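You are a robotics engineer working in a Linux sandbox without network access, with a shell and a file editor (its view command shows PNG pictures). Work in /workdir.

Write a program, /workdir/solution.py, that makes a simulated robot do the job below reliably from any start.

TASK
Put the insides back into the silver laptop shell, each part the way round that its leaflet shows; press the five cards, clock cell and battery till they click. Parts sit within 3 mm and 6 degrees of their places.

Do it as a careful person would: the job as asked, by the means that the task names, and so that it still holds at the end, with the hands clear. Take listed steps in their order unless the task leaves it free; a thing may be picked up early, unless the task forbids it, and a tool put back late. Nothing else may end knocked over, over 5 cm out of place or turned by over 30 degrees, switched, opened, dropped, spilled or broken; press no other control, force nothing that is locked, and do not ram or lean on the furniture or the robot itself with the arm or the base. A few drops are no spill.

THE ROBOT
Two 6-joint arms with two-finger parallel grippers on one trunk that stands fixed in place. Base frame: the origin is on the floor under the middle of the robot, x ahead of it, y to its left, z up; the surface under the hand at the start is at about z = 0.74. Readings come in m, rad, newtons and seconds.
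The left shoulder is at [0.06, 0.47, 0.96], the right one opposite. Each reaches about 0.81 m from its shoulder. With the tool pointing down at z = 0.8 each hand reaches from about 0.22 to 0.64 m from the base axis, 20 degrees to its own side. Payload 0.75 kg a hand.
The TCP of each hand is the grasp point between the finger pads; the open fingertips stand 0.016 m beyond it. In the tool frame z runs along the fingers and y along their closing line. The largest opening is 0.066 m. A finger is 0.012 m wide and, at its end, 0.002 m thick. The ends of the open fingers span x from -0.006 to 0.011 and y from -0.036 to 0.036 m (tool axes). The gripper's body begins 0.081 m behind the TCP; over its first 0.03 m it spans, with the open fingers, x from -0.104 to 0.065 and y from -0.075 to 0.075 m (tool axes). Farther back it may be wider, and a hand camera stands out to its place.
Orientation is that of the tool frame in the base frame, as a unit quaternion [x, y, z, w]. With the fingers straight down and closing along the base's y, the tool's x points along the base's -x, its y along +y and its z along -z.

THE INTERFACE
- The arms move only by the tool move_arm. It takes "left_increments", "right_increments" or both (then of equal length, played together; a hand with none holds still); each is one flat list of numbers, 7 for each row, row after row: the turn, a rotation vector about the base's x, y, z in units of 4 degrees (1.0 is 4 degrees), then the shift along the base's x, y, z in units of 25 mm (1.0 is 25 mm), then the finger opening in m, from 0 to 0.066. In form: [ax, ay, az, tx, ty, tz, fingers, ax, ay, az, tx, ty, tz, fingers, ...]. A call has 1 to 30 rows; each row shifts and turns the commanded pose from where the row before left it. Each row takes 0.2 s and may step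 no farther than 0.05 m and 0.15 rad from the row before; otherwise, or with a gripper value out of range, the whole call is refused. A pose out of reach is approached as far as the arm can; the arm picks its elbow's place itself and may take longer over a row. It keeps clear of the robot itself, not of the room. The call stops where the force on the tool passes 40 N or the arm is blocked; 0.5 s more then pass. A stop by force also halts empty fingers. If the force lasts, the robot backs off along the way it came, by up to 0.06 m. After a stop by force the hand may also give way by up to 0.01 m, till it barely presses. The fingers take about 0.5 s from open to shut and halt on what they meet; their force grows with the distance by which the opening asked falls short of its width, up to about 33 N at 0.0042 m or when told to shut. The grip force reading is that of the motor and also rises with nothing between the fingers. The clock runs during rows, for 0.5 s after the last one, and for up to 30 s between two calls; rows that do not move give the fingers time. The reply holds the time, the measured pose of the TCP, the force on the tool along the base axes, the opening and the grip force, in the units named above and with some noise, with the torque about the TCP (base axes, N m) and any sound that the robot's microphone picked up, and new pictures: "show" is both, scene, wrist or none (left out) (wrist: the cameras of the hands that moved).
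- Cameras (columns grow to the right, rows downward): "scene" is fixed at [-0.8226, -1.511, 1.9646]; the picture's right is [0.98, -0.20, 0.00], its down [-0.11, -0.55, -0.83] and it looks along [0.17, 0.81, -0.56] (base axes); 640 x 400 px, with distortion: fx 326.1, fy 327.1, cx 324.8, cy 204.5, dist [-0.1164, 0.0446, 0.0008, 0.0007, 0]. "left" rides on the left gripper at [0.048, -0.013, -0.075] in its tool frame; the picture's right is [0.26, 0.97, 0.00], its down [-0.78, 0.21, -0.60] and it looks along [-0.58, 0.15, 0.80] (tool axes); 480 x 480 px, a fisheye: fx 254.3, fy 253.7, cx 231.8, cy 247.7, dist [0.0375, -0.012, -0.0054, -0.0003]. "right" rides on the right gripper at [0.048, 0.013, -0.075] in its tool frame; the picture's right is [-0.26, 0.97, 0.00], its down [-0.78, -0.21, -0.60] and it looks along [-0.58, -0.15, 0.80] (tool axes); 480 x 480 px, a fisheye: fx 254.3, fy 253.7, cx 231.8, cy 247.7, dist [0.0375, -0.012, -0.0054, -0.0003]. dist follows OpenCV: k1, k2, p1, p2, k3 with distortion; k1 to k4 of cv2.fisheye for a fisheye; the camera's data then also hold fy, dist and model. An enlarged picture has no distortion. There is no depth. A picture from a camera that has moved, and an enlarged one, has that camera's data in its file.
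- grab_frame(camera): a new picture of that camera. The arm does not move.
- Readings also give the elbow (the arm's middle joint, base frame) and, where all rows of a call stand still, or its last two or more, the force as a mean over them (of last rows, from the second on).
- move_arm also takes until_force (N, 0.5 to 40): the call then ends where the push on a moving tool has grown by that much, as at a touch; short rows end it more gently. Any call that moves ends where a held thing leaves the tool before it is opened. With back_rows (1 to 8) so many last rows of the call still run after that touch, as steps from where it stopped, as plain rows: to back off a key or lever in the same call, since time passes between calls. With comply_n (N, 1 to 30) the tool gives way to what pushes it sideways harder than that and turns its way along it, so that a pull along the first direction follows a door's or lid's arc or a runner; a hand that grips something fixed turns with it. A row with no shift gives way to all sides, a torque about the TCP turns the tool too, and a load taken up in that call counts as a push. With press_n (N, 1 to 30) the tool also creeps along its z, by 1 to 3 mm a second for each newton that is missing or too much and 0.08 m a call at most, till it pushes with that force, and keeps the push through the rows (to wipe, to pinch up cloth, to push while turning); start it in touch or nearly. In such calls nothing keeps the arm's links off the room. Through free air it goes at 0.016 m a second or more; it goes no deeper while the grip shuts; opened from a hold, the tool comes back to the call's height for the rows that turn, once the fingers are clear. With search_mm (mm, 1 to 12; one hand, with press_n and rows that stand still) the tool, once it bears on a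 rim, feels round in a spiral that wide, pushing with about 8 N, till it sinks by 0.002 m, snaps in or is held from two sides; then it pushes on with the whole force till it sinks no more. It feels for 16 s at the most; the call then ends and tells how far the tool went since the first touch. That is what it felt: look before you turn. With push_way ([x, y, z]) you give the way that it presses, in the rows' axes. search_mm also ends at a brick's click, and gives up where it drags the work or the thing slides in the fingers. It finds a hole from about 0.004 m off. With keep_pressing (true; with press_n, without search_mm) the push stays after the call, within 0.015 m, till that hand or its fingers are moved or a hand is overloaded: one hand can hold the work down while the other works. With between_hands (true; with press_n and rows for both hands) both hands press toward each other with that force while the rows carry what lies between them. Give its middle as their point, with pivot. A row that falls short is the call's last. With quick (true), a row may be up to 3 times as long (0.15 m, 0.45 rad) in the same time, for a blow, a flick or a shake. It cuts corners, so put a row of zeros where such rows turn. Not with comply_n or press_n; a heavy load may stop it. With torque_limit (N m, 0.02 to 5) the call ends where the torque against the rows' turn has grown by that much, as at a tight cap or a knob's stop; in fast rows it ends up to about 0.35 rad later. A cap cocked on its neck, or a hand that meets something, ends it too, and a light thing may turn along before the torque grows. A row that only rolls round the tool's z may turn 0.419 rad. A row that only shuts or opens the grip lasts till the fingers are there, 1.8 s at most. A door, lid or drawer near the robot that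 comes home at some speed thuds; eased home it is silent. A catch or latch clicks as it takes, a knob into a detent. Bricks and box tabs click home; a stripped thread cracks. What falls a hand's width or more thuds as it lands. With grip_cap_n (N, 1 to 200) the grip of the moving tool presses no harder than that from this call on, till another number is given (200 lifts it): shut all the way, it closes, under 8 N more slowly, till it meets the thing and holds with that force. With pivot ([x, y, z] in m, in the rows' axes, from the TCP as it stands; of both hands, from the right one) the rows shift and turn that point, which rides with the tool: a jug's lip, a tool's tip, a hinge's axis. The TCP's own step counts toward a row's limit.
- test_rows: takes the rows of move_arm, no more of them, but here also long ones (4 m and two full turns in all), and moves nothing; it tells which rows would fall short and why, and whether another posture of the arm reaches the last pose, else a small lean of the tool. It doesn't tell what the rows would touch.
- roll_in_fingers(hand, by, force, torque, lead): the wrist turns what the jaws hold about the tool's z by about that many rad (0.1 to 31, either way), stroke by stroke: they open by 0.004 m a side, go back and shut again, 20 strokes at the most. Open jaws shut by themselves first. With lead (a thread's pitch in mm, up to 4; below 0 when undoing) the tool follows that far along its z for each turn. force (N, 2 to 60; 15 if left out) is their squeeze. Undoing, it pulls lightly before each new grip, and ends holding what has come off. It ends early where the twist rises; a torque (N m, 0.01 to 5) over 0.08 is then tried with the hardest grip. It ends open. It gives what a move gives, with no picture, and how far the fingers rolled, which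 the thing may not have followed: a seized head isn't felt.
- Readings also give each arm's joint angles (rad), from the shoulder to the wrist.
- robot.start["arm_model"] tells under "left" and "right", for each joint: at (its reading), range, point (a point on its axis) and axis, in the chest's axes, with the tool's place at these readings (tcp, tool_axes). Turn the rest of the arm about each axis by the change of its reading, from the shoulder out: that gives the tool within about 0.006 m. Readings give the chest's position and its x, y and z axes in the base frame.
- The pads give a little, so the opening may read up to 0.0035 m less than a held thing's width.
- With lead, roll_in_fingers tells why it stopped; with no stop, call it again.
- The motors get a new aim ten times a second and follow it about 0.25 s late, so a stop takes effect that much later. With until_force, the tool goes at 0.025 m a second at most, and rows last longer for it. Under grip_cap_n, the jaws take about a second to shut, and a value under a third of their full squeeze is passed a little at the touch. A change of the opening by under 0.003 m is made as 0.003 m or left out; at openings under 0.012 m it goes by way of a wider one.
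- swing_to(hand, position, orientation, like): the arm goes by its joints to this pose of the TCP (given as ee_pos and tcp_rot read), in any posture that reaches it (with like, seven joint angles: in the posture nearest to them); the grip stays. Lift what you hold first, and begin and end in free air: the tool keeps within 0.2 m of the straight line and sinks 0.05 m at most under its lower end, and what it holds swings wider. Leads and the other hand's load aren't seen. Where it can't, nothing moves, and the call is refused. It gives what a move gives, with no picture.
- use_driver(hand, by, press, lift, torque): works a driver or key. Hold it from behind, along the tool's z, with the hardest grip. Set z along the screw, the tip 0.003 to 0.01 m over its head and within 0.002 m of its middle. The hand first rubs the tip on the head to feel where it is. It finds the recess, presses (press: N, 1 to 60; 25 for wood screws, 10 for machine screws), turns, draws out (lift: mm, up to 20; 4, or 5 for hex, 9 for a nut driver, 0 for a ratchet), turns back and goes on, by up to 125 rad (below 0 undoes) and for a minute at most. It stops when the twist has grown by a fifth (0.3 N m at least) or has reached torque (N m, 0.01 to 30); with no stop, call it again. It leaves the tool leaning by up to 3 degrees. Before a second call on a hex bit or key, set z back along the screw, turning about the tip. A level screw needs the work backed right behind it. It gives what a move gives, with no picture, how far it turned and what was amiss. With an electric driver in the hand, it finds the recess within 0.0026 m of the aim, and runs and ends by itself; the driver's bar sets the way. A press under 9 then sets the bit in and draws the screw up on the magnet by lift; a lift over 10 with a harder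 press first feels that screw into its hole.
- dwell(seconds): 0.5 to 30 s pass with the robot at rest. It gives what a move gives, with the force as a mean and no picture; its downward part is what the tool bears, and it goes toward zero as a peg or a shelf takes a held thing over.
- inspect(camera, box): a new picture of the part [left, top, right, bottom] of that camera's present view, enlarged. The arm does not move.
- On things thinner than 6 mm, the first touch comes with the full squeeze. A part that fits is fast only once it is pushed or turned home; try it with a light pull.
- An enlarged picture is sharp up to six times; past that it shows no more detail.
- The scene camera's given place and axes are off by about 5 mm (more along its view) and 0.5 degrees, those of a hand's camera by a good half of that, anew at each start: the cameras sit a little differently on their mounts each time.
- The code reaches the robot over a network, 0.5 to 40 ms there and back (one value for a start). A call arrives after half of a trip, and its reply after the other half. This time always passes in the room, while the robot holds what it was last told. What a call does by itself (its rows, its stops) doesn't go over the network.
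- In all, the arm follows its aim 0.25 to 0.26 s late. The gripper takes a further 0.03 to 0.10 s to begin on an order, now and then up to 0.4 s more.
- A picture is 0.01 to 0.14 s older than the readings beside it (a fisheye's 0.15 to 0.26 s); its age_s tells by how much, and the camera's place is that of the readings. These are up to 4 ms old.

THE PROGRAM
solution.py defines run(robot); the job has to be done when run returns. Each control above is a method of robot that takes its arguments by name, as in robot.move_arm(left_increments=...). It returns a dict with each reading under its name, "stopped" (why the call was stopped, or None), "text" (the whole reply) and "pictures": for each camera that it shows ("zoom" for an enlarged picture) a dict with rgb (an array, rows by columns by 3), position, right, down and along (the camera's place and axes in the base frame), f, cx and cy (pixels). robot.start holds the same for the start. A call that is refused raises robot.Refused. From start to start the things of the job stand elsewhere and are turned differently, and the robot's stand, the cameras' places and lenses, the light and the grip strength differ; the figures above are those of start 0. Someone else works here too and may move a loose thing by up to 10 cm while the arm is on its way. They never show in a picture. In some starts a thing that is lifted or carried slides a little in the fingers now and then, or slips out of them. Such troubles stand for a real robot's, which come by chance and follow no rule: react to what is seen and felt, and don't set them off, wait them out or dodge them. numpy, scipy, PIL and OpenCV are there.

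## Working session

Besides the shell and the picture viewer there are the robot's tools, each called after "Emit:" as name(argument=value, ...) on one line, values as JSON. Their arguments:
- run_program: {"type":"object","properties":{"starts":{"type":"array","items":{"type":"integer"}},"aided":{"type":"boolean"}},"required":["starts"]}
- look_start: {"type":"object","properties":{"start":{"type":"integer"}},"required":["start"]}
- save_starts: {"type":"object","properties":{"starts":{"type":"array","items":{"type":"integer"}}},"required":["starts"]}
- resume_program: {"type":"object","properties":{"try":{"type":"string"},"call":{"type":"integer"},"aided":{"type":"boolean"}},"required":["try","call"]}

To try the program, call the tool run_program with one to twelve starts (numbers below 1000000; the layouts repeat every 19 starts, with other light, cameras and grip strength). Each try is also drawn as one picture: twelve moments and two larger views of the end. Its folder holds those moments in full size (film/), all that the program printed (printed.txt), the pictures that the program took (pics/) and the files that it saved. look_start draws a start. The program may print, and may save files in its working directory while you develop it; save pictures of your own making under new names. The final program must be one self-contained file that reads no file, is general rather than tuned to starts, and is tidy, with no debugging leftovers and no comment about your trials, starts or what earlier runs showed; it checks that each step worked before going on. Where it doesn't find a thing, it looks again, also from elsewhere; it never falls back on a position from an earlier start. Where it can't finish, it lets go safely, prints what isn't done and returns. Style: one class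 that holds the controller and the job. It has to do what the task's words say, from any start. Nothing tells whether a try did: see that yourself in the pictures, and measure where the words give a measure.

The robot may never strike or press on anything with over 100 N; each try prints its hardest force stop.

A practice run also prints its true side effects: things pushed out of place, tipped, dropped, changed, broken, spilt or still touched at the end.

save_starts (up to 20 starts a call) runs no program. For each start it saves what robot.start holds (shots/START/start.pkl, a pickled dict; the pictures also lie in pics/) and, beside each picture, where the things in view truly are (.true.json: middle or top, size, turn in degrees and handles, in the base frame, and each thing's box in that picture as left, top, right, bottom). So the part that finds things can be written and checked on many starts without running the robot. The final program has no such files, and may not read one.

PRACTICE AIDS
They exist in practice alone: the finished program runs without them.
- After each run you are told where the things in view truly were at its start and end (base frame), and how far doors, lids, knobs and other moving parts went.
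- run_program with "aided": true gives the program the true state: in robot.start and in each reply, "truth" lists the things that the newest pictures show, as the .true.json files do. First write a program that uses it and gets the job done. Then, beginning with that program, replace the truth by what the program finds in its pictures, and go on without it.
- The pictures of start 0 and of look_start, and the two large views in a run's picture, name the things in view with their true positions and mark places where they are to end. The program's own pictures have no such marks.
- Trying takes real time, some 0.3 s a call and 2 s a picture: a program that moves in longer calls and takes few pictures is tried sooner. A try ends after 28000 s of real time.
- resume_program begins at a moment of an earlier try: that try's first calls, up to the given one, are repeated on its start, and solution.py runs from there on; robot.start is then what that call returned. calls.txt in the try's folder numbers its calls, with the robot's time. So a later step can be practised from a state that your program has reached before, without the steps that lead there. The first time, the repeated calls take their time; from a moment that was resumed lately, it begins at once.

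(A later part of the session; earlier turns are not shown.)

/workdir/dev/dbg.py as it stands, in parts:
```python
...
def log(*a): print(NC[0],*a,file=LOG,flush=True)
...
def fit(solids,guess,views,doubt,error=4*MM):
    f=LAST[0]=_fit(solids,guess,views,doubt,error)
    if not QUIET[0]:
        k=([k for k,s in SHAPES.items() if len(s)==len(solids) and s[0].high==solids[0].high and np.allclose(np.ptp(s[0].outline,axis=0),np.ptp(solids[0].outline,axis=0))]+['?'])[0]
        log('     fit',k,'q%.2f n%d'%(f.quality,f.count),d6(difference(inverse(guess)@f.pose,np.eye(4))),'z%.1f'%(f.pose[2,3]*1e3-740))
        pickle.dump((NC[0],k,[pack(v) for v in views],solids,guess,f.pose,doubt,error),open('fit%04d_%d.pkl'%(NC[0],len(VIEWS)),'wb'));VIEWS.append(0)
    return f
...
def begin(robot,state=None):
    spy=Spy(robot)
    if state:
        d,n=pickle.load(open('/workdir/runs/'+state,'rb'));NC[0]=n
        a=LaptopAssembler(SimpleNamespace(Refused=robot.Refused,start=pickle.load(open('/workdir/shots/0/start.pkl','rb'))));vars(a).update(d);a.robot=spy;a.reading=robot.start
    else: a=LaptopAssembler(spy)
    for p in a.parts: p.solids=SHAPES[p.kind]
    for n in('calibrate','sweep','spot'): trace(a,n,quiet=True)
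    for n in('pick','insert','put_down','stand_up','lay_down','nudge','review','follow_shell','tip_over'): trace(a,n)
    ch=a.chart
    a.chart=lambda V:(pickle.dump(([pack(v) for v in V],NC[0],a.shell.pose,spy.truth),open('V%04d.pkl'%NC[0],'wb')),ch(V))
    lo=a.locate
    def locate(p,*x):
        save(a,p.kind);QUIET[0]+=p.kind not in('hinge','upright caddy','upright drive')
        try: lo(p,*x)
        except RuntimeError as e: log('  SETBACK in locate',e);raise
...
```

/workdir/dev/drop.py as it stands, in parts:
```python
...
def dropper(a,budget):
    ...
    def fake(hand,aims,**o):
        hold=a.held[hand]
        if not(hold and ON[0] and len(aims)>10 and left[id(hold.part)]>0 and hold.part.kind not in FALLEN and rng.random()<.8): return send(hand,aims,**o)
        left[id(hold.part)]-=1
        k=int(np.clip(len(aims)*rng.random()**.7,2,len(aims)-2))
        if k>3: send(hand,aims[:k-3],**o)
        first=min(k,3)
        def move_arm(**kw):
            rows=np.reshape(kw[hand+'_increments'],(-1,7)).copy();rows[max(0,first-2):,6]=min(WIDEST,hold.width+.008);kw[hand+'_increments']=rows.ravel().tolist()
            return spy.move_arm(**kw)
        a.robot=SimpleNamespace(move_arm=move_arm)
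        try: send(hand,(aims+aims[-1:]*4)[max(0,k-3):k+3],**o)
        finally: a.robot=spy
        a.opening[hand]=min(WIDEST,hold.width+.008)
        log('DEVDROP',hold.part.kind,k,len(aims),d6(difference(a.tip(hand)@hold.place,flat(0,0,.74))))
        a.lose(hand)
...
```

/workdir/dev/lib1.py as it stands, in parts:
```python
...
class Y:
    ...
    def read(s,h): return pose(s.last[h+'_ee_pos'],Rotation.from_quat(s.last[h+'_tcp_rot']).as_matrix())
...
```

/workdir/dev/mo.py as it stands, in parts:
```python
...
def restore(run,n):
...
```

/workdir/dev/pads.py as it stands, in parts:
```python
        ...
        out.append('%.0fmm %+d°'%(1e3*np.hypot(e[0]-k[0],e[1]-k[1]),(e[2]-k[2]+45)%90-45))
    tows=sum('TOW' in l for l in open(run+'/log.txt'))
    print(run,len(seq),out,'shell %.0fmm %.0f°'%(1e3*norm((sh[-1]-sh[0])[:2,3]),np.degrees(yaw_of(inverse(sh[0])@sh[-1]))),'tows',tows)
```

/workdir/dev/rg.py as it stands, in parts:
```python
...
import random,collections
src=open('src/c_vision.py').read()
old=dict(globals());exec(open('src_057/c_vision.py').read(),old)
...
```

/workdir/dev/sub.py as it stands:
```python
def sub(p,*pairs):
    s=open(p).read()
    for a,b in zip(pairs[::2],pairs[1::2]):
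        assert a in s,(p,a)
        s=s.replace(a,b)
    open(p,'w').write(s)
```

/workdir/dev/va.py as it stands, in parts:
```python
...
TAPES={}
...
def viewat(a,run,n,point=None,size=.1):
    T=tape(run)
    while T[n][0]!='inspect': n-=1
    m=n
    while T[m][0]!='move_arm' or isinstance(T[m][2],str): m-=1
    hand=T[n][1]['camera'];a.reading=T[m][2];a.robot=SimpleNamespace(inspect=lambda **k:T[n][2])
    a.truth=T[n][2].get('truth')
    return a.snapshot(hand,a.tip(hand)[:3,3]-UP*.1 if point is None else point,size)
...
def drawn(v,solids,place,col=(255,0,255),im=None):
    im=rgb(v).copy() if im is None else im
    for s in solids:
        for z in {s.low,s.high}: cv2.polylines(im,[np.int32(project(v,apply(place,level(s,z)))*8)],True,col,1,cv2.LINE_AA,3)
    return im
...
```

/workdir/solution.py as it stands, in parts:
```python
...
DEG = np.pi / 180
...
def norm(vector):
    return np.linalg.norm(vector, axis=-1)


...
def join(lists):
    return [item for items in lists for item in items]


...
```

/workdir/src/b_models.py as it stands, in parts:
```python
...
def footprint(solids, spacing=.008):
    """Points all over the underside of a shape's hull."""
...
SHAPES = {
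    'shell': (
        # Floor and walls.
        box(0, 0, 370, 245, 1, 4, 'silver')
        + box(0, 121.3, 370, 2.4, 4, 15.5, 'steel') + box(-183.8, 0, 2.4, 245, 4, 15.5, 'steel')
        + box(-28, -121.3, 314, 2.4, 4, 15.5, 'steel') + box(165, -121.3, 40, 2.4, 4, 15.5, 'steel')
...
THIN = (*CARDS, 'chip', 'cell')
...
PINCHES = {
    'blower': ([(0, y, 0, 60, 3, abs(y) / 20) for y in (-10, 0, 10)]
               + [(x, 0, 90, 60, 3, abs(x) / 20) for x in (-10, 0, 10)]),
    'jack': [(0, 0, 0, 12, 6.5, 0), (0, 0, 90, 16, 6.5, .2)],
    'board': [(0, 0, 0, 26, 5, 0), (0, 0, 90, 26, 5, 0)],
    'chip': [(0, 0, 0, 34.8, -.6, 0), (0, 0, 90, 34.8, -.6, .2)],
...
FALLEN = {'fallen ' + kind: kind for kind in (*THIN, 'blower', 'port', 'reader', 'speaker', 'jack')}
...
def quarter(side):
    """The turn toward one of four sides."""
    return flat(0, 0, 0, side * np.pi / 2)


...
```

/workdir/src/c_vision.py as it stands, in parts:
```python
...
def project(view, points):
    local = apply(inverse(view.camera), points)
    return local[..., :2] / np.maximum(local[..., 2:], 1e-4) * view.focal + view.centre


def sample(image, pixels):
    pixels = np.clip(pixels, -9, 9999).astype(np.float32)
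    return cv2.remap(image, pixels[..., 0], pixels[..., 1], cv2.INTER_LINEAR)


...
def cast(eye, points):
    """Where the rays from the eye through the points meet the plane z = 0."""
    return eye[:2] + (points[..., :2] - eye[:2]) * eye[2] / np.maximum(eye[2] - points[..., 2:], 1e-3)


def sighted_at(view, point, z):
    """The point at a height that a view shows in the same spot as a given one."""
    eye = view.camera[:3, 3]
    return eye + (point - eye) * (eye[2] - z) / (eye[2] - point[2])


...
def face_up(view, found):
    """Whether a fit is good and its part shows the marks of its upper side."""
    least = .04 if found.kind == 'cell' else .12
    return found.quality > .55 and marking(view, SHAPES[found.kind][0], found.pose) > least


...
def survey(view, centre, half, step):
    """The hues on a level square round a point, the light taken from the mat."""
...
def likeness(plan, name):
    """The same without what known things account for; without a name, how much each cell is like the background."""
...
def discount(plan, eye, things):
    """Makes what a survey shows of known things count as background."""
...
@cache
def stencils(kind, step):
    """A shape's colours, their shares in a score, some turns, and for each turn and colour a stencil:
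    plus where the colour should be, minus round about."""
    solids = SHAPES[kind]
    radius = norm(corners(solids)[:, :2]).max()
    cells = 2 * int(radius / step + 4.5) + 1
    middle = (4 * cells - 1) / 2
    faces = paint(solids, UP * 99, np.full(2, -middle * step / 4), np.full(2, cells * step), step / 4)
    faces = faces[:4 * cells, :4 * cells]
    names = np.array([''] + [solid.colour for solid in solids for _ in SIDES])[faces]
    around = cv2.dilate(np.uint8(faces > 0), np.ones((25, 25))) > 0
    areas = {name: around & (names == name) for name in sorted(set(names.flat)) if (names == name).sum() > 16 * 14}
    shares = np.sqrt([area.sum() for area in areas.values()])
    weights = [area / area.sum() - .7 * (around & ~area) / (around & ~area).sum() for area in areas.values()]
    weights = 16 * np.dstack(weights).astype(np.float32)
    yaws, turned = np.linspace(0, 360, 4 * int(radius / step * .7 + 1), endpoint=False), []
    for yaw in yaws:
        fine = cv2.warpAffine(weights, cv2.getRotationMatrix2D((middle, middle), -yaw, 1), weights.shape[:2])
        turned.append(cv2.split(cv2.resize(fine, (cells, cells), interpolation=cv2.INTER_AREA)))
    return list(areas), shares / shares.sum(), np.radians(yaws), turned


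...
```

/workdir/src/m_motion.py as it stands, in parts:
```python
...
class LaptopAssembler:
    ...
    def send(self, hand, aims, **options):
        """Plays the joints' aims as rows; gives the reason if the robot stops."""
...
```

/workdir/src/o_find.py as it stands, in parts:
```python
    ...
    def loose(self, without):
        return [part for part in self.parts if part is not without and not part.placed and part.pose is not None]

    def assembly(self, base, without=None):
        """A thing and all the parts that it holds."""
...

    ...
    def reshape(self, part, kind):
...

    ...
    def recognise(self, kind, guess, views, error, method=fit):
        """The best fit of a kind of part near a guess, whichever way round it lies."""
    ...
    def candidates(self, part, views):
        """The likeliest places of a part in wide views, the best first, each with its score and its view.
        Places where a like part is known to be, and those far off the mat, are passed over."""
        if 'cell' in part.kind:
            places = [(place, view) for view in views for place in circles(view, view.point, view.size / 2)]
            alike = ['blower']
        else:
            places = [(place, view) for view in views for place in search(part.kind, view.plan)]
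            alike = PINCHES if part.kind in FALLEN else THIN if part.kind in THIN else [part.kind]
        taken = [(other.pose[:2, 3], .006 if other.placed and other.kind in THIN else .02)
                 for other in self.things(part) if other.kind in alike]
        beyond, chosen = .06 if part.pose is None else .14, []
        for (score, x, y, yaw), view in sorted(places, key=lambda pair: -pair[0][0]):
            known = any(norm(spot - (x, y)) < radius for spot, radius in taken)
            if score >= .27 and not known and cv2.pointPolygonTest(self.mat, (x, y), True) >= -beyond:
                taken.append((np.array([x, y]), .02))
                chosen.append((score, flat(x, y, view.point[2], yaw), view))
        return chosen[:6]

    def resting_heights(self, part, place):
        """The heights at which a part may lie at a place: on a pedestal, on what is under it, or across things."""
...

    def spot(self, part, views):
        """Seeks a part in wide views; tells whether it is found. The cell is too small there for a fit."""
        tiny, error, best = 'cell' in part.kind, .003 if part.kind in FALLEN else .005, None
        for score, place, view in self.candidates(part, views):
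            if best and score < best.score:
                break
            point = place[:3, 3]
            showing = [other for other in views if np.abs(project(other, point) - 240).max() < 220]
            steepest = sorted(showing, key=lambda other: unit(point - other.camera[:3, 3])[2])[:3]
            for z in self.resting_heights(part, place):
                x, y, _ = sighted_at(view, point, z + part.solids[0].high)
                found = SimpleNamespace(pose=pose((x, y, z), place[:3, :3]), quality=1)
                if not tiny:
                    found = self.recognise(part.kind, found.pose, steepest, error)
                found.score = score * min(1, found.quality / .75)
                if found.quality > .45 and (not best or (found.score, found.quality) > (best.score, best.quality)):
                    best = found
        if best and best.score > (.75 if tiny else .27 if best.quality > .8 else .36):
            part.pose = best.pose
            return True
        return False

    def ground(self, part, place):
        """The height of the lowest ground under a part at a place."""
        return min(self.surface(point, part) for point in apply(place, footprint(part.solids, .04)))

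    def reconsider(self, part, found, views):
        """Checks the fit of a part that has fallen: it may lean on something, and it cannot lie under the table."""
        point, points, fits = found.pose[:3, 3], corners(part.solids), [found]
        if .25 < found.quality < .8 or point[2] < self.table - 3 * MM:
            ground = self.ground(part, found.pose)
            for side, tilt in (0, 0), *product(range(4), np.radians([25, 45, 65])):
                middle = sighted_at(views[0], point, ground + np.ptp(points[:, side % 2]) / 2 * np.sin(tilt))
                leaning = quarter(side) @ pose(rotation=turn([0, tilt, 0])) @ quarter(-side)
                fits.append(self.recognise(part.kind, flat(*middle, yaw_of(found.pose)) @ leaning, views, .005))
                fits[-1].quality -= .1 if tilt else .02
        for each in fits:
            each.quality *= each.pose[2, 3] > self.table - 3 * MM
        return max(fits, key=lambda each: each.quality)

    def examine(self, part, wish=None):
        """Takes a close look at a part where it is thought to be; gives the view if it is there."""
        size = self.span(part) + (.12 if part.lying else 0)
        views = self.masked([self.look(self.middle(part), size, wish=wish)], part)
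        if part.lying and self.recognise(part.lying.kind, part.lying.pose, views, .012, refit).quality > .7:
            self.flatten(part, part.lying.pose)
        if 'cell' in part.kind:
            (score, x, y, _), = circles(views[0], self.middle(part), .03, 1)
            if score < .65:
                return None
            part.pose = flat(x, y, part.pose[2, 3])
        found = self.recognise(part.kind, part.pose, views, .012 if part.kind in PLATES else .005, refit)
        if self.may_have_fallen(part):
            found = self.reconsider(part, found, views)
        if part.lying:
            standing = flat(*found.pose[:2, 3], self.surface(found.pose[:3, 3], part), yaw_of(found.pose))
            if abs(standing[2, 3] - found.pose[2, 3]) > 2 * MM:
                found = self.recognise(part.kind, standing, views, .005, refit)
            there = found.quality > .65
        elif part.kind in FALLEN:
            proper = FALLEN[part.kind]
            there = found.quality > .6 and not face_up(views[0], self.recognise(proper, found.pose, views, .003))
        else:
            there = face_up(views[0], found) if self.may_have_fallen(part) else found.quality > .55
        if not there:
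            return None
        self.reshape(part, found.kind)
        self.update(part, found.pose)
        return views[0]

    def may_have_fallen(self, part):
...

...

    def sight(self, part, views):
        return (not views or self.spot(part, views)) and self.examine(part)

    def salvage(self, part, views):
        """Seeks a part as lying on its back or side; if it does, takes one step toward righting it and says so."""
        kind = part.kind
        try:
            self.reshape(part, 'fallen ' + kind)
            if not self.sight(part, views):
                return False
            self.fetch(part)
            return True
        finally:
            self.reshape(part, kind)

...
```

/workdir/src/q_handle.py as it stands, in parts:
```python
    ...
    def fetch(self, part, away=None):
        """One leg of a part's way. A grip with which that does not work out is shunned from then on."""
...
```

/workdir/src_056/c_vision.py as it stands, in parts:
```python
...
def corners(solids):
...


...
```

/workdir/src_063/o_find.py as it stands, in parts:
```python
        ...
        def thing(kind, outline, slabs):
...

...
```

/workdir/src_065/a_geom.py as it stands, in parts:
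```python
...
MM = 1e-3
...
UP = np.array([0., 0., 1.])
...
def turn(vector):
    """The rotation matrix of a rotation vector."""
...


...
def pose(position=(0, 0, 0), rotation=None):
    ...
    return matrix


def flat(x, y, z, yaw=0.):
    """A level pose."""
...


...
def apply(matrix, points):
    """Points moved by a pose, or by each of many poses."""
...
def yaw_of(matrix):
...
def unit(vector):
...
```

```bash
cd /workdir && cp -r src src_066 && python3 - <<'EOF'
exec(open('dev/sub.py').read())
p='src/o_find.py'
s=open(p).read()
i=s.index('    def spot(self, part, views):');j=s.index('    def ground(self')
s=s[:i]+'''    def spots(self, part, views, count=1):
        """The likeliest few fits of a part in wide views. The cell is too small there for a fit."""
        error, fits = .003 if part.kind in FALLEN else .005, []
        for score, place, view in self.candidates(part, views):
            if sum(found.score > score for found in fits) >= count:
                break
            point, levels = place[:3, 3], []
            showing = [other for other in views if other is view or np.abs(project(other, point) - 240).max() < 220]
            steepest = sorted(showing, key=lambda other: unit(point - other.camera[:3, 3])[2])[:3]
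            for z in self.resting_heights(part, place):
                x, y, _ = sighted_at(view, point, z + part.solids[0].high)
                guess = pose((x, y, z), place[:3, :3])
                found = SimpleNamespace(pose=guess, quality=1)
                if 'cell' not in part.kind:
                    found = self.recognise(part.kind, guess, steepest, error)
                found.score = score * min(1, found.quality / .75)
                if found.quality <= .45:
                    found.pose, found.score = guess, score * .35
                levels.append(found)
            fits.append(max(levels, key=lambda found: (found.score, found.quality)))
        return sorted(fits, key=lambda found: (found.score, found.quality), reverse=True)[:count]

    def spot(self, part, views):
        """Seeks a part in wide views; tells whether it is found beyond much doubt."""
        for best in self.spots(part, views):
            if best.score > (.75 if 'cell' in part.kind else .27 if best.quality > .8 else .36):
                part.pose = best.pose
                return True
        return False

'''+s[j:]
open(p,'w').write(s)
sub(p,"alike = PINCHES if part.kind in FALLEN else THIN","alike = PINCHES if self.may_have_fallen(part) else THIN",
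'''    def reconsider(self, part, found, views):
        """Checks the fit of a part that has fallen: it may lean on something, and it cannot lie under the table."""
        point, points, fits = found.pose[:3, 3], corners(part.solids), [found]
        if .25 < found.quality < .8 or point[2] < self.table - 3 * MM:
            ground = self.ground(part, found.pose)
            for side, tilt in (0, 0), *product(range(4), np.radians([25, 45, 65])):
                middle = sighted_at(views[0], point, ground + np.ptp(points[:, side % 2]) / 2 * np.sin(tilt))
                leaning = quarter(side) @ pose(rotation=turn([0, tilt, 0])) @ quarter(-side)
                fits.append(self.recognise(part.kind, flat(*middle, yaw_of(found.pose)) @ leaning, views, .005))
                fits[-1].quality -= .1 if tilt else .02
        for each in fits:
            each.quality *= each.pose[2, 3] > self.table - 3 * MM
        return max(fits, key=lambda each: each.quality)
''','''    def credible(self, found, view):
        """Whether a fit lies above the table and, if it is of a plain back, on something new of the right colour."""
        plain = found.kind in FALLEN and 'cell' not in found.kind
        return found.pose[2, 3] > self.table - 3 * MM and (
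            not plain or colouring(view, SHAPES[found.kind][0], found.pose, self.assembly(self.shell)) > .22)

    def reconsider(self, part, found, views):
        """Checks the fit of a part that has fallen, and tries whether it rather leans on something."""
        point, points, fits = found.pose[:3, 3], corners(part.solids), [found]
        if found.quality > .25 and not (found.quality > .8 and self.credible(found, views[0])):
            ground = self.ground(part, found.pose)
            tilts = [25, 45, 65] if FALLEN.get(part.kind, part.kind) in THIN else [20]
            for side, tilt in (0, 0), *product(range(4), np.radians(tilts)):
                middle = sighted_at(views[0], point, ground + np.ptp(points[:, side % 2]) / 2 * np.sin(tilt))
                leaning = quarter(side) @ pose(rotation=turn([0, tilt, 0])) @ quarter(-side)
                fits.append(self.recognise(part.kind, flat(*middle, yaw_of(found.pose)) @ leaning, views, .005))
        for each in fits:
            each.quality = each.quality - .1 * (each.pose[2, 2] < .97) if self.credible(each, views[0]) else 0
        return max(fits, key=lambda each: each.quality + .02 * (each is found))
''',
'''            proper = FALLEN[part.kind]
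            there = found.quality > .6 and not face_up(views[0], self.recognise(proper, found.pose, views, .003))
''','''            proper = self.recognise(FALLEN[part.kind], found.pose, views, .003)
            if face_up(views[0], proper) and proper.quality > found.quality - .15:
                found = proper
            there = found.quality > .6 and self.credible(found, views[0])
''',
'''    def sight(self, part, views):
        return (not views or self.spot(part, views)) and self.examine(part)
''','''    def sight(self, part, views):
        """Seeks a part in wide views and makes sure from close by. One that has fallen may show but faintly."""
        if not views or not self.may_have_fallen(part):
            return (not views or self.spot(part, views)) and self.examine(part)
        for view in views:
            discount(view.plan, view.camera[:3, 3], self.loose(part))
        before = part.pose
        for found in self.spots(part, views, 3):
            part.pose = found.pose
            if found.score > (.45 if 'cell' in part.kind else .15) and self.examine(part):
                return True
        part.pose = before
        return False
''',
'''            self.fetch(part)
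            return True
        finally:''','''            if part.kind in FALLEN:
                self.fetch(part)
            return True
        finally:''',
'''"""Seeks a part as lying on its back or side; if it does, takes one step toward righting it and says so."""''',
'''"""Seeks a part as lying on its back or side, takes one step toward righting it, and says if it was found."""''')
sub('src/c_vision.py','''@cache
def stencils(''','''def colouring(view, solid, place, things):
    """How much the top of a solid at a place shows its colour, beyond what known things account for."""
    top, eye = apply(place, .85 * footprint([solid], .004) + UP * solid.high), view.camera[:3, 3]
    plan = survey(view, top.mean(0), .06, .001)
    discount(plan, eye, things)
    cells = (cast(eye - UP * plan.origin[2], top - UP * plan.origin[2]) - plan.origin[:2]) / plan.step
    seen, like = (sample(np.float32(layer), cells[None]).sum() for layer in (plan.seen, likeness(plan, solid.colour)))
    return like / (seen + 1)


@cache
def stencils(''')
sub('dev/dbg.py',"for n in('calibrate','sweep','spot')","for n in('calibrate','sweep','spots')")
s=open('dev/drop.py').read()
s=s.replace("rows[max(0,first-2):,6]","rows[-1:,6]").replace("(aims+aims[-1:]*4)[max(0,k-3):k+3]","aims[max(0,k-5):k]").replace("if k>3: send(hand,aims[:k-3],**o)","if k>5: send(hand,aims[:k-5],**o)")
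open('dev/drop.py','w').write(s)
EOF
sed -n 1,283p src/m_motion.py; cat /tmp/t5.py; cat dev/mo.py | head -40
```

```text
# ---------------------------------------------------------------------------------------------------------------------
# The robot and its job.

TABLE = .74  # The table's height before it is measured.
ROOM = .26  # How far away a part is put that is in another's way.
TIP = pose((.003, 0, .0165))  # The point between the fingertips, in the tool's frame.
LENS = {'left': np.array([.045, -.013, -.0915]), 'right': np.array([.045, .013, -.0915])}  # From that point.
PARKED = {hand: pose((.3, SHOULDER[hand][1], .93), tool_axes(0)) for hand in HANDS}
TUCKED = .3, 1.85, 0, 1  # The four middle joints of an arm that is drawn in.

# Points of the gripper that have to keep before the face of the robot's stand, or above its top and the arms' bases.
BULK = MM * np.array([*product((-105, 55), (-20, 20), (-110, -134, -158)),
                      *product((-24, 21), (-65, 65), (-35, -78, -121))])
STAND, STAND_TOP, BASE_TOP = .181, .845, .891

# For calibration: well marked spots of the shell, the headings and leans to view them with, and the spread of the
# unknowns, which are each arm's joint offsets and camera mount, and the shell's pose.
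LANDMARKS = MM * np.array([(-115, 80, 8), (110, 85, 8), (-115, -25, 8), (135, -90, 8),
                           (55, -80, 8), (45, 45, 8), (-80, -95, 8)])
POSTURES = (0, 5), (0, -20), (0, 42), (70, 18), (140, -8), (-70, 30), (-140, -8), (0, 30), (35, 42)
ERROR_SPREAD = np.array([.02, .01, .01, .04, .04, .04, .003, .003, .003, .006, .006, .006] * 2
                        + [.1, .1, .001, .0002, .0002, .2])

# The middles of the wide views that cover one half of the table.
SWEEP = (.29, .13), (.48, .11), (.67, .11), (.67, .32), (.48, .32), (.29, .32), (.29, .53), (.48, .53), (.67, .53)


class LaptopAssembler:
    """Puts the parts back into the laptop. A step that does not work out raises a RuntimeError and is tried anew."""

    def __init__(self, robot):
        self.robot = robot
        self.reading = robot.start
        self.troubles = RuntimeError, ValueError, cv2.error, robot.Refused
        self.clicks = 0
        self.random = np.random.default_rng(0)

        self.offsets = {hand: np.zeros(6) for hand in HANDS}
        self.aim = {hand: self.joints(hand) + slack(hand, self.joints(hand))[0] for hand in HANDS}
        self.opening = dict.fromkeys(HANDS, WIDEST)
        self.held = dict.fromkeys(HANDS)
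        self.barred = []  # Poses at which an arm has come too near to the robot itself.

        self.mount = {hand: np.eye(4) for hand in HANDS}
        self.light = dict.fromkeys(HANDS, 0)
        self.blur = dict.fromkeys(HANDS, 5 * MM)  # How well the fingers' place in a picture is known.
        self.optics = {}
        for hand in HANDS:
            picture = robot.start['pictures'][hand]
            self.optics[hand] = picture['f'], (picture['cx'], picture['cy']), self.lens(hand, picture)

        self.table = TABLE
        self.mat = None  # Its outline.
        self.bare = []  # The table beside the mat.
        self.clutter = []  # The pads and the leaflet.
        self.dropped = set()  # The kinds of parts that may lie anywhere and any way up.
        self.tried_berths = []
        self.shell = SimpleNamespace(kind='shell', solids=SHAPES['shell'], pose=None)
        self.parts = []
        for kind, base, x, y, z, yaw in STEPS:
            self.parts.append(SimpleNamespace(
                kind=kind, solids=SHAPES[kind], pose=None,
                base=next(thing for thing in (self.shell, *self.parts) if thing.kind == base),
                home=flat(x * MM, y * MM, z * MM, yaw * DEG),
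                placed=False, clicked=False, trouble='its turn did not come',
                clicks=0,  # The count of clicks heard before it was put in.
                misses=0,  # Grips or nudges in a row that came to nothing.
                rest=np.zeros(3),  # Where in the shell the last nudge left it.
                shunned=[],  # Grips with which it did not get to where it should.
                lying=None))  # While a plate stands on edge: what it was, and where, when it lay flat.

    # Moving. All poses are those of the point between the fingertips.

    def joints(self, hand):
        """The joint angles as read, refined from the tool's pose, which is read more finely."""
        rough = np.array(self.reading[hand + '_joint angles'])[[0, 1, 3, 4, 5, 6]] * MIRROR[hand]
        tool = pose(self.reading[hand + '_ee_pos'], Rotation.from_quat(self.reading[hand + '_tcp_rot']).as_matrix())
        fine = backward(hand, tool, rough)
        return fine if np.abs(fine - rough).max() < .03 else rough

    def tip(self, hand, q=None):
        """Where the fingertips truly are, or would be at some joint readings."""
        return forward(hand, (self.joints(hand) if q is None else q) + self.offsets[hand])[0] @ TIP

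    def solve(self, hand, tip, near=None):
        return backward(hand, tip @ inverse(TIP), near) - self.offsets[hand]

    def line(self, hand, goals, pace, start=None, near=None):
        """Joint angles along straight lines through the goals, one set for each row."""
        start, path = (self.tip(hand), [self.joints(hand)]) if start is None else (start, [near])
        for goal in goals:
            step = difference(goal, start)
            count = int(max(norm(step[:3]) / pace, norm(step[3:]) / min(.11, 10 * pace))) + 1
            for share in np.arange(1, count + 1) / count:
                path.append(self.solve(hand, nudged(start, step * share), path[-1]))
                if np.isnan(path[-1]).any():
                    raise RuntimeError('out of reach')
            start = goal
        return path[1:]

    def send(self, hand, aims, **options):
        """Plays the joints' aims as rows; gives the reason if the robot stops."""
        rows, before = [], forward(hand, self.aim[hand])[0]
        for aim in aims:
            after = forward(hand, aim)[0]
            step = difference(after, before)
            count = int(max(norm(step[:3]) / .048, norm(step[3:]) / .145)) + 1
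            rows += [[*step[3:] / count / (4 * DEG), *step[:3] / count / .025, self.opening[hand]]] * count
            before = after
        for first in range(0, len(rows), 30):
            increments = [float(value) for row in rows[first:first + 30] for value in row]
            self.reading = self.robot.move_arm(**{hand + '_increments': increments}, **options)
            self.clicks += any(sound in self.reading['text'] for sound in ('snap', 'click'))
            if self.reading['stopped']:
                self.aim[hand] = self.joints(hand)
                if self.held[hand] and 'left the tool' in self.reading['stopped']:
                    self.lose(hand)
                return self.reading['stopped']
        self.aim[hand] = aims[-1]
        return None

    def play(self, hand, path, push=(0, 0, 0), opening=None, wait=0, free=True, **options):
        """Follows joint angles, aiming ahead by the joints' sag and friction and by the force to push with.
        After a motion through free air, where the arm has come to rest tells where its aim truly is."""
        if opening is not None:
            self.opening[hand] = float(np.clip(opening, 0, WIDEST))
        start = before = self.joints(hand)
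        sense, aims = np.zeros(6), []
        for q, force in zip(path, np.broadcast_to(push, (len(path), 3))):
            sense = np.clip(sense + (q - before) / .0007, -1, 1)
            sag, band = slack(hand, q)
            aims.append(q + sag + band * sense + force @ forward(hand, q)[1][:3] / STIFFNESS)
            before = q
        stopped = self.send(hand, aims + [aims[-1] if aims else self.aim[hand]] * wait, **options)
        if free and not stopped:
            q = self.joints(hand)
            sag, band = slack(hand, q)
            slid = (q - start) * sense > .0015
            lead = self.aim[hand] - q - sag
            self.aim[hand] = self.aim[hand] + .7 * (np.where(slid, band * sense, np.clip(lead, -band, band)) - lead)
        return stopped

    def move(self, hand, *goals, pace=.02, **options):
        return self.play(hand, self.line(hand, goals, pace), **options)

    def steering(self, hand, goal):
        """What the held part, or else the fingertips, lack to a goal in x, y, z and turn, and the joint steps for each
        of these. The shoulder does the upright part, and the wrist, which has the least friction, the rest."""
        place = self.tip(hand) @ self.held[hand].place if self.held[hand] else self.tip(hand)
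        tool, jacobian = forward(hand, self.joints(hand) + self.offsets[hand])
        jacobian[:3] += np.cross(jacobian[3:].T, (place - tool)[:3, 3]).T
        steps, rows = np.eye(6)[:, [1, 3, 4, 5]], [0, 1, 2, 5]
        return difference(goal, place)[rows], steps @ np.linalg.inv((jacobian @ steps)[rows])

    def bearing(self, hand):
        """The upward force that the shoulder feels, its own friction included."""
        force = np.array(self.reading.get(hand + '_mean force', self.reading[hand + '_ft_force']))
        lever = apply(self.tip(hand), (0, 0, -HAND)) - SHOULDER[hand]
        return force[2] - lever[2] * (force[:2] @ lever[:2]) / (lever[:2] @ lever[:2])

    def hover(self, hand, tip):
        """Comes down slowly to a pose; gives the bearing beyond which the hand can be taken to touch something."""
        self.move(hand, tip, pace=.004, wait=2)
        heavy = self.held[hand] and HANDLING[self.held[hand].part.kind].squeeze > 50
        return np.clip(self.bearing(hand), 0 if heavy else 2.2, 4) + 2.5

    def lower(self, hand, goal, stop, rim, touch):
        """Lets the hand down to the height `stop` over a goal, or till it touches, and gives the height reached.
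        It is lined up with the goal by the time that it passes the height of a rim."""
        patience = 5
        for _ in range(40):
            miss, steps = self.steering(hand, goal)
            height = -miss[2]
            if height < stop + .4 * MM or self.bearing(hand) > touch:
                break
            ground = rim if height > rim - 1.5 * MM else max(stop, 0)
            sink = min(height - stop, max(1.1 * MM, (height - ground) / 2), 3 * MM if self.held[hand] else np.inf)
            if height < rim - 1.5 * MM and self.held[hand]:
                miss *= 0
            elif patience and rim < height < rim + 2.5 * MM and norm(miss[:2]) + .02 * abs(miss[3]) > .45 * MM:
                sink, patience = 0, patience - 1
            self.send(hand, [self.aim[hand] + steps @ (miss * (.7, .7, 0, .7) - (0, 0, sink, 0))] * 3)
            if "robot's body" in self.reading['text']:
                self.barred.append(self.tip(hand))
                raise RuntimeError('the arm would meet the robot')
        return height

    def hop(self, hand, goal, rise):
        """Lifts the hand a little and leaves it ready to come down toward a goal."""
        miss, steps = self.steering(hand, goal)
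        aim = self.aim[hand] + steps @ (miss * (1, 1, 0, 1) + (0, 0, rise, 0))
        over = aim + steps[:, 2] * 1.5 * MM - 2 * slack(hand, self.joints(hand))[1] * (0, 1, 0, 0, 0, 0)
        self.send(hand, [over, over, (over + aim) / 2, aim, aim, aim])

    def withdraw(self, hand, back=(0, 0, 0)):
        tip = shifted(self.tip(hand), back)
        self.move(hand, shifted(tip, UP * .004), self.raised(hand, tip, tip[2, 3] + .03), pace=.006)

    def headroom(self, hand, tips):
        """How far the gripper keeps from the robot's own stand, as a share of a safe distance."""
        x, y, z = np.moveaxis(apply(tips, BULK), -1, 0)
        top = np.where(np.abs(y - SHOULDER[hand][1]) < .06, BASE_TOP, STAND_TOP)
        return np.minimum(np.maximum((x - STAND) / .02, (z - top) / .04).min(-1), 1)

    def allowed(self, hand, tips, margin=.02):
        """Whether the arm reaches poses with its gripper clear of the table and of the robot's own stand."""
        free = self.headroom(hand, tips) > 0
        for tip in self.barred:
            free &= (norm((tips - tip)[..., :3, 3]) > .04) | (norm(norm((tips - tip)[..., :3, :3])) > .3)
        lowest = (tips[..., 2, :3] @ BODY.T).min(-1) + tips[..., 2, 3]
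        return free & (lowest > self.table + .022) & (leeway(self.solve(hand, tips)) > margin)

    def ceiling(self, points, reach):
        """A height that is safely above all that lies within reach of some points."""
        tops = [apply(thing.pose, corners(thing.solids))[:, 2].max() for thing in self.things(*self.clutter)
                if norm(points[..., :2] - thing.pose[:2, 3]).min() < reach]
        top = max(tops, default=self.table)
        return top + np.clip(.6 * (top - self.table), .018, .035)

    def bulk(self, hand, tips):
        """Points of a hand and of its load at some poses."""
        hold = self.held[hand]
        load = [apply(hold.place, corners(hold.part.solids))] if hold else []
        return apply(tips, np.vstack([gripper(self.opening[hand]), *load]))

    def brushes(self, hand, tips):
        """Whether a hand or its load would come near the leaflet at any of some poses."""
        leaflets = [thing for thing in self.clutter if thing.kind == 'leaflet']
        return (clearance(self.bulk(hand, np.array(tips)), leaflets) < .012).any()

    def raised(self, hand, tip, height):
        """A pose with the hand and its load above a height, drawn in as far as the arm's reach needs."""
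        rise = max(0, height - self.bulk(hand, tip)[:, 2].min())
        inward = unit((SHOULDER[hand] - tip[:3, 3]) * (1, 1, 0))
        for back in np.arange(0, .15, .005):
            goal = shifted(tip, UP * rise + inward * back)
            if leeway(self.solve(hand, goal)) > -.01:
                return goal
        return tip

    def arc(self, hand, start, goal, first, height):
        """Joint angles along a straight line above a height, with the wrist turning the way that its joints allow."""
        last = self.solve(hand, goal)
        if np.isnan(last).any():
            raise RuntimeError('out of reach')
        count = int(max(norm(goal[:3, 3] - start[:3, 3]) / .035, np.abs(last - first).max() / .12)) + 1
        path = []
        for share in np.arange(1, count + 1) / count:
            q = first + share * (last - first)
            tip = pose(start[:3, 3] + share * (goal - start)[:3, 3], self.tip(hand, q)[:3, :3])
            straight = self.solve(hand, self.raised(hand, tip, height), q)
            path.append(straight if leeway(straight) > -.01 else q)
        return path

    def crossing(self, hand, start, goal, first, height):
        """An arc or, where the leaflet stands in its way, three of them by way of poses with the arm drawn in."""
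        path = self.arc(hand, start, goal, first, height)
        if self.brushes(hand, [self.tip(hand, q) for q in path]):
            tucked = [forward(hand, np.r_[q[0], TUCKED, q[5]])[0] @ TIP for q in (first, path[-1])]
            path = [first]
            for before, after in pairwise([start, *(self.raised(hand, tip, height) for tip in tucked), goal]):
                path += self.arc(hand, before, after, path[-1], height)
        return path

    def travel(self, hand, goal, **options):
        """Takes a hand to a pose, above everything on the table and with the other hand out of the way."""
        other = HANDS[hand == 'left']
        if norm((self.tip(other) - goal)[:2, 3]) < .36 and norm((self.tip(other) - PARKED[other])[:3, 3]) > .05:
            self.travel(other, PARKED[other])
        start, hold = self.tip(hand), self.held[hand]
        step = difference(goal, start)
        if norm(step[:2]) < .012 and norm(step[3:]) < .15:
            self.move(hand, goal, **options)
            return
        reach = .12 + (norm(corners(hold.part.solids)).max() if hold else .08)
        height = self.ceiling(np.linspace(start[:2, 3], goal[:2, 3], 20), reach)
        height = max(height, self.table + (.042 if hold else .075))
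        first, last = (self.raised(hand, tip, height) for tip in (start, goal))
        path = self.line(hand, [first, first], .015) if first[2, 3] > start[2, 3] else []
        path += self.crossing(hand, first, last, path[-1] if path else self.joints(hand), height)
        path += self.line(hand, [last, goal], .015, last, path[-1]) if last[2, 3] > goal[2, 3] else []
        if self.play(hand, path, **options):
            raise RuntimeError(f'the {hand} arm was stopped on its way')
exec(open('dev/va.py').read())
import time
R='runs/065_start109';ims=[]
for n in (537,591,692,1080,1683,1687):
    a=restore(R,n);p=[p for p in a.parts if p.kind=='memory' and not p.placed][0]
    for kind in('fallen memory','memory'):
        a.reshape(p,kind);p.pose=flat(.505,-.228,a.table+.004,-np.pi/2)
        V=a.masked([viewat(a,R,n)],p);t=time.time()
        f=a.recognise(p.kind,p.pose,V,.005,refit);q=f.quality;g=a.reconsider(p,f,V)
        print(n,kind,'q%.2f n%d'%(q,f.count),d6(difference(f.pose,flat(0,0,.74))),'->','q%.2f n%d'%(g.quality,g.count),d6(difference(g.pose,flat(0,0,.74))),'tilt %.0f'%np.degrees(np.arccos(g.pose[2,2])),'%.1fs'%(time.time()-t),'mark %.2f'%marking(V[0],SHAPES['memory'][0],g.pose))
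    p.pose=g.pose;t=time.time();leg=a.plan(p);print('   leg',leg and (leg.hand,leg.cost,leg.rough),'%.1fs'%(time.time()-t))
    t=time.time();print('   ',[(round(np.degrees(h)),round(d*1e3)) for h,d in a.escapes(p)[:8]]);push=a.dislodging(p)
    print('   push',push and (push.hand,push.cost,d6(difference(push.path[0],flat(0,0,.74))),(push.path[-1]-push.path[0])[:3,3]*1e3),'%.1fs'%(time.time()-t))
    im=drawn(V[0],p.solids,g.pose)
    if push: cv2.polylines(im,[np.int32(project(V[0],push.path[:,:3,3]))],False,(255,255,0),2);cv2.circle(im,tuple(np.int32(project(V[0],push.path[0,:3,3]))),6,(255,0,0),2)
    ims.append(im)
show(ims,3)
# mosaic of sweeps with the charted clutter: python3 dev/mo.py runs/X/V0080.pkl ...
exec(open('dev/ce.py').read())
def loadF(f):
    V,n,shell,truth=pickle.load(open(f,'rb'));out=[]
    for d in V:
        rgb,m=d['image'];out.append(SimpleNamespace(**{**d,'image':np.dstack([tones(rgb),m.astype(np.float32)])}))
    l=0
    for v in out: l=v.light=daylight(v.image,l)
    return out,n,shell,truth
def mos(V,step=.0015,x1=1.0):
    X,Y=np.meshgrid(np.arange(x1,.12,-step),np.arange(.8,-.72,-step),indexing='ij');P=np.dstack([X,Y,0*X+.748]);best=np.full(X.shape,-9.);out=np.zeros(X.shape+(3,),np.uint8)
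    for v in V:
        im=sample(v.image,project(v,P));r=unit(P-v.camera[:3,3]);s=np.where(im[...,3]>.99,-r[...,2],-10);m=s>best;best[m]=s[m];out[m]=np.clip(np.exp(im[m][:,:3])-14,0,255)
    return out
if __name__=='__main__':
    ims=[]
    for f in sys.argv[1:]:
        V,n,shell,truth=loadF(f);a=offline(0);a.shell.pose=shell;a.table=shell[2,3];a.chart(V);im=mos(V)
        px=lambda p:np.int32(np.c_[(.8-p[:,1])/.0015,(1.0-p[:,0])/.0015])
        for t in a.clutter:
            for s in t.solids[:1]+t.solids[-1:]: cv2.polylines(im,[px(s.outline)],True,(255,0,0),1)
        cv2.polylines(im,[px(a.mat[:,0])],True,(0,255,0),1);cv2.putText(im,f,(5,15),0,.5,(255,0,255));ims.append(im)
    cols=2 if len(ims)>2 else 1
    while len(ims)%cols: ims.append(0*ims[0])
    cv2.imwrite('/tmp/a.png',np.vstack([np.hstack(ims[i:i+cols]) for i in range(0,len(ims),cols)])[...,::-1])
def restore(run,n):
    st=[s for s in sorted(glob.glob(run+'/state*.pkl')) if int(s[-8:-4])<=n][-1]
    a=offline(0);d,_=pickle.load(open(st,'rb'));vars(a).update(d)
    a.shell.solids=SHAPES['shell']
    for t in a.clutter+a.bare+[p.lying for p in a.parts if p.lying]:
        for s in t.solids: s.bounds=s.outline.min(0),s.outline.max(0)
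    for p in a.parts: p.solids=SHAPES[p.kind];vars(p).setdefault('shunned',[]);vars(p).setdefault('misses',0);vars(p).setdefault('rest',np.zeros(3))
    return a
```

```bash
cd /workdir && python3 - <<'EOF'
exec(open('dev/sub.py').read())
p='src/o_find.py'
sub(p,'''    def credible(self, found, view):
        """Whether a fit lies above the table and, if it is of a plain back, on something new of the right colour."""
        plain = found.kind in FALLEN and 'cell' not in found.kind
        return found.pose[2, 3] > self.table - 3 * MM and (
            not plain or colouring(view, SHAPES[found.kind][0], found.pose, self.assembly(self.shell)) > .22)
''','''    def credible(self, part, found, view):
        """Whether a fit lies above the table, is not that of a fitted part, and, on a plain back, shows its colour."""
        known, plain = self.assembly(self.shell, part), found.kind in FALLEN and 'cell' not in found.kind
        return (found.pose[2, 3] > self.table - 3 * MM
                and all(norm((found.pose - thing.pose)[:3, 3]) > 3 * MM for thing in known[1:])
                and (not plain or colouring(view, SHAPES[found.kind][0], found.pose, known) > .22))
''',"self.credible(found, views[0])):","self.credible(part, found, views[0])):",
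"if self.credible(each, views[0]) else 0","if self.credible(part, each, views[0]) else 0",
"found.quality > .6 and self.credible(found, views[0])","found.quality > .6 and self.credible(part, found, views[0])",
"guess, score * .35","guess, score * .3")
EOF
bash dev/mk.sh dev/dbg.py dev/job.py dev/drop.py; python3 dev/lint.py solution.py | head; head -30 dev/ce.py
cat > /tmp/t9.py <<'EOF'
exec(open('dev/va.py').read())
import re,time
from multiprocessing import Pool
def one(R):
    out=[];last=None
    for l in open(R+'/log.txt'):
        m=re.match(r'(\d+) +examine ((?:fallen|sidelong|endwise) \w+) (True|False) q(\S+) \[(.*?)\]',l)
        if not m or float(m[4])<.5: continue
        n,kind=int(m[1]),m[2];v=np.array(m[5].replace('|','').split(),float)
        if last is not None and last[0]==kind and norm(last[1][:2]-v[:2])<4: continue
        last=kind,v
        a=restore(R,n);p=[p for p in a.parts if p.kind==FALLEN[kind] and not p.placed][0];a.reshape(p,kind)
        p.pose=p0=flat(*(v[:3]*1e-3+(0,0,.74)),yaw_of(pose(rotation=turn(v[3:]*DEG))));view=viewat(a,R,n)
        a.look=lambda *x,**k:view;t=time.process_time();r=a.examine(p);t=time.process_time()-t
        im=cv2.resize(drawn(view,p.solids,p.pose,(0,255,0) if r else (255,0,0)),(220,220))
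        for i,t in enumerate(('%s:%d was %s'%(R[-3:],n,m[3]),p.kind,'t%.0f z%.0f %.0fs'%(np.degrees(np.arccos(p.pose[2,2])),p.pose[2,3]*1e3-740,t))): cv2.putText(im,t,(3,14+16*i),0,.5,(255,255,0),1,cv2.LINE_AA)
        out.append(im)
    TAPES.clear();return out
with Pool(2) as P: ims=join(P.map(one,sorted(glob.glob('runs/066_*'))))
print(len(ims))
while len(ims)%9: ims.append(0*ims[0])
sheet=np.vstack([np.hstack(ims[i:i+9]) for i in range(0,len(ims),9)])[...,::-1]
cv2.imwrite('/tmp/a.png',sheet[:1100]);cv2.imwrite('/tmp/b.png',sheet[1100:]) if len(sheet)>1100 else 0
EOF
time python3 /tmp/t9.py
```

```text
2744 solution.py
unused globals ['run', 'os', 'sys', 'job']
unknown self. set() unused {'run'}
unused locals dropper {'first'}
unused locals fake {'first'}
long [2621, 2623, 2633, 2641, 2642, 2643, 2647, 2660, 2665, 2671, 2678, 2680, 2682, 2685, 2689, 2700, 2713, 2721, 2727, 2739]
exec(open('dev/off.py').read())
def loadS(r):
    f=sorted(glob.glob(r+'/V*.pkl'))[0]
    V,n,shell,truth=pickle.load(open(f,'rb'));out=[]
    for d in V:
        rgb,m=d['image'];out.append(SimpleNamespace(**{**d,'image':np.dstack([tones(rgb),m.astype(np.float32)])}))
    l=0
    for v in out: l=v.light=daylight(v.image,l)
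    return out,n,shell,truth
SETS=sorted({f.rsplit('/',1)[0] for f in glob.glob('runs/*/V*.pkl')})
def setup(r):
    V,n,shell,truth=loadS(r);a=offline(int(r.split('start')[1])%19);a.shell.pose=shell;a.table=shell[2,3]
    for v in V: v.plan=survey(v,v.point,.19,.001)
    a.chart(V);return a,V
58
real	0m32.013s
user	0m58.658s
sys	0m1.838s
```

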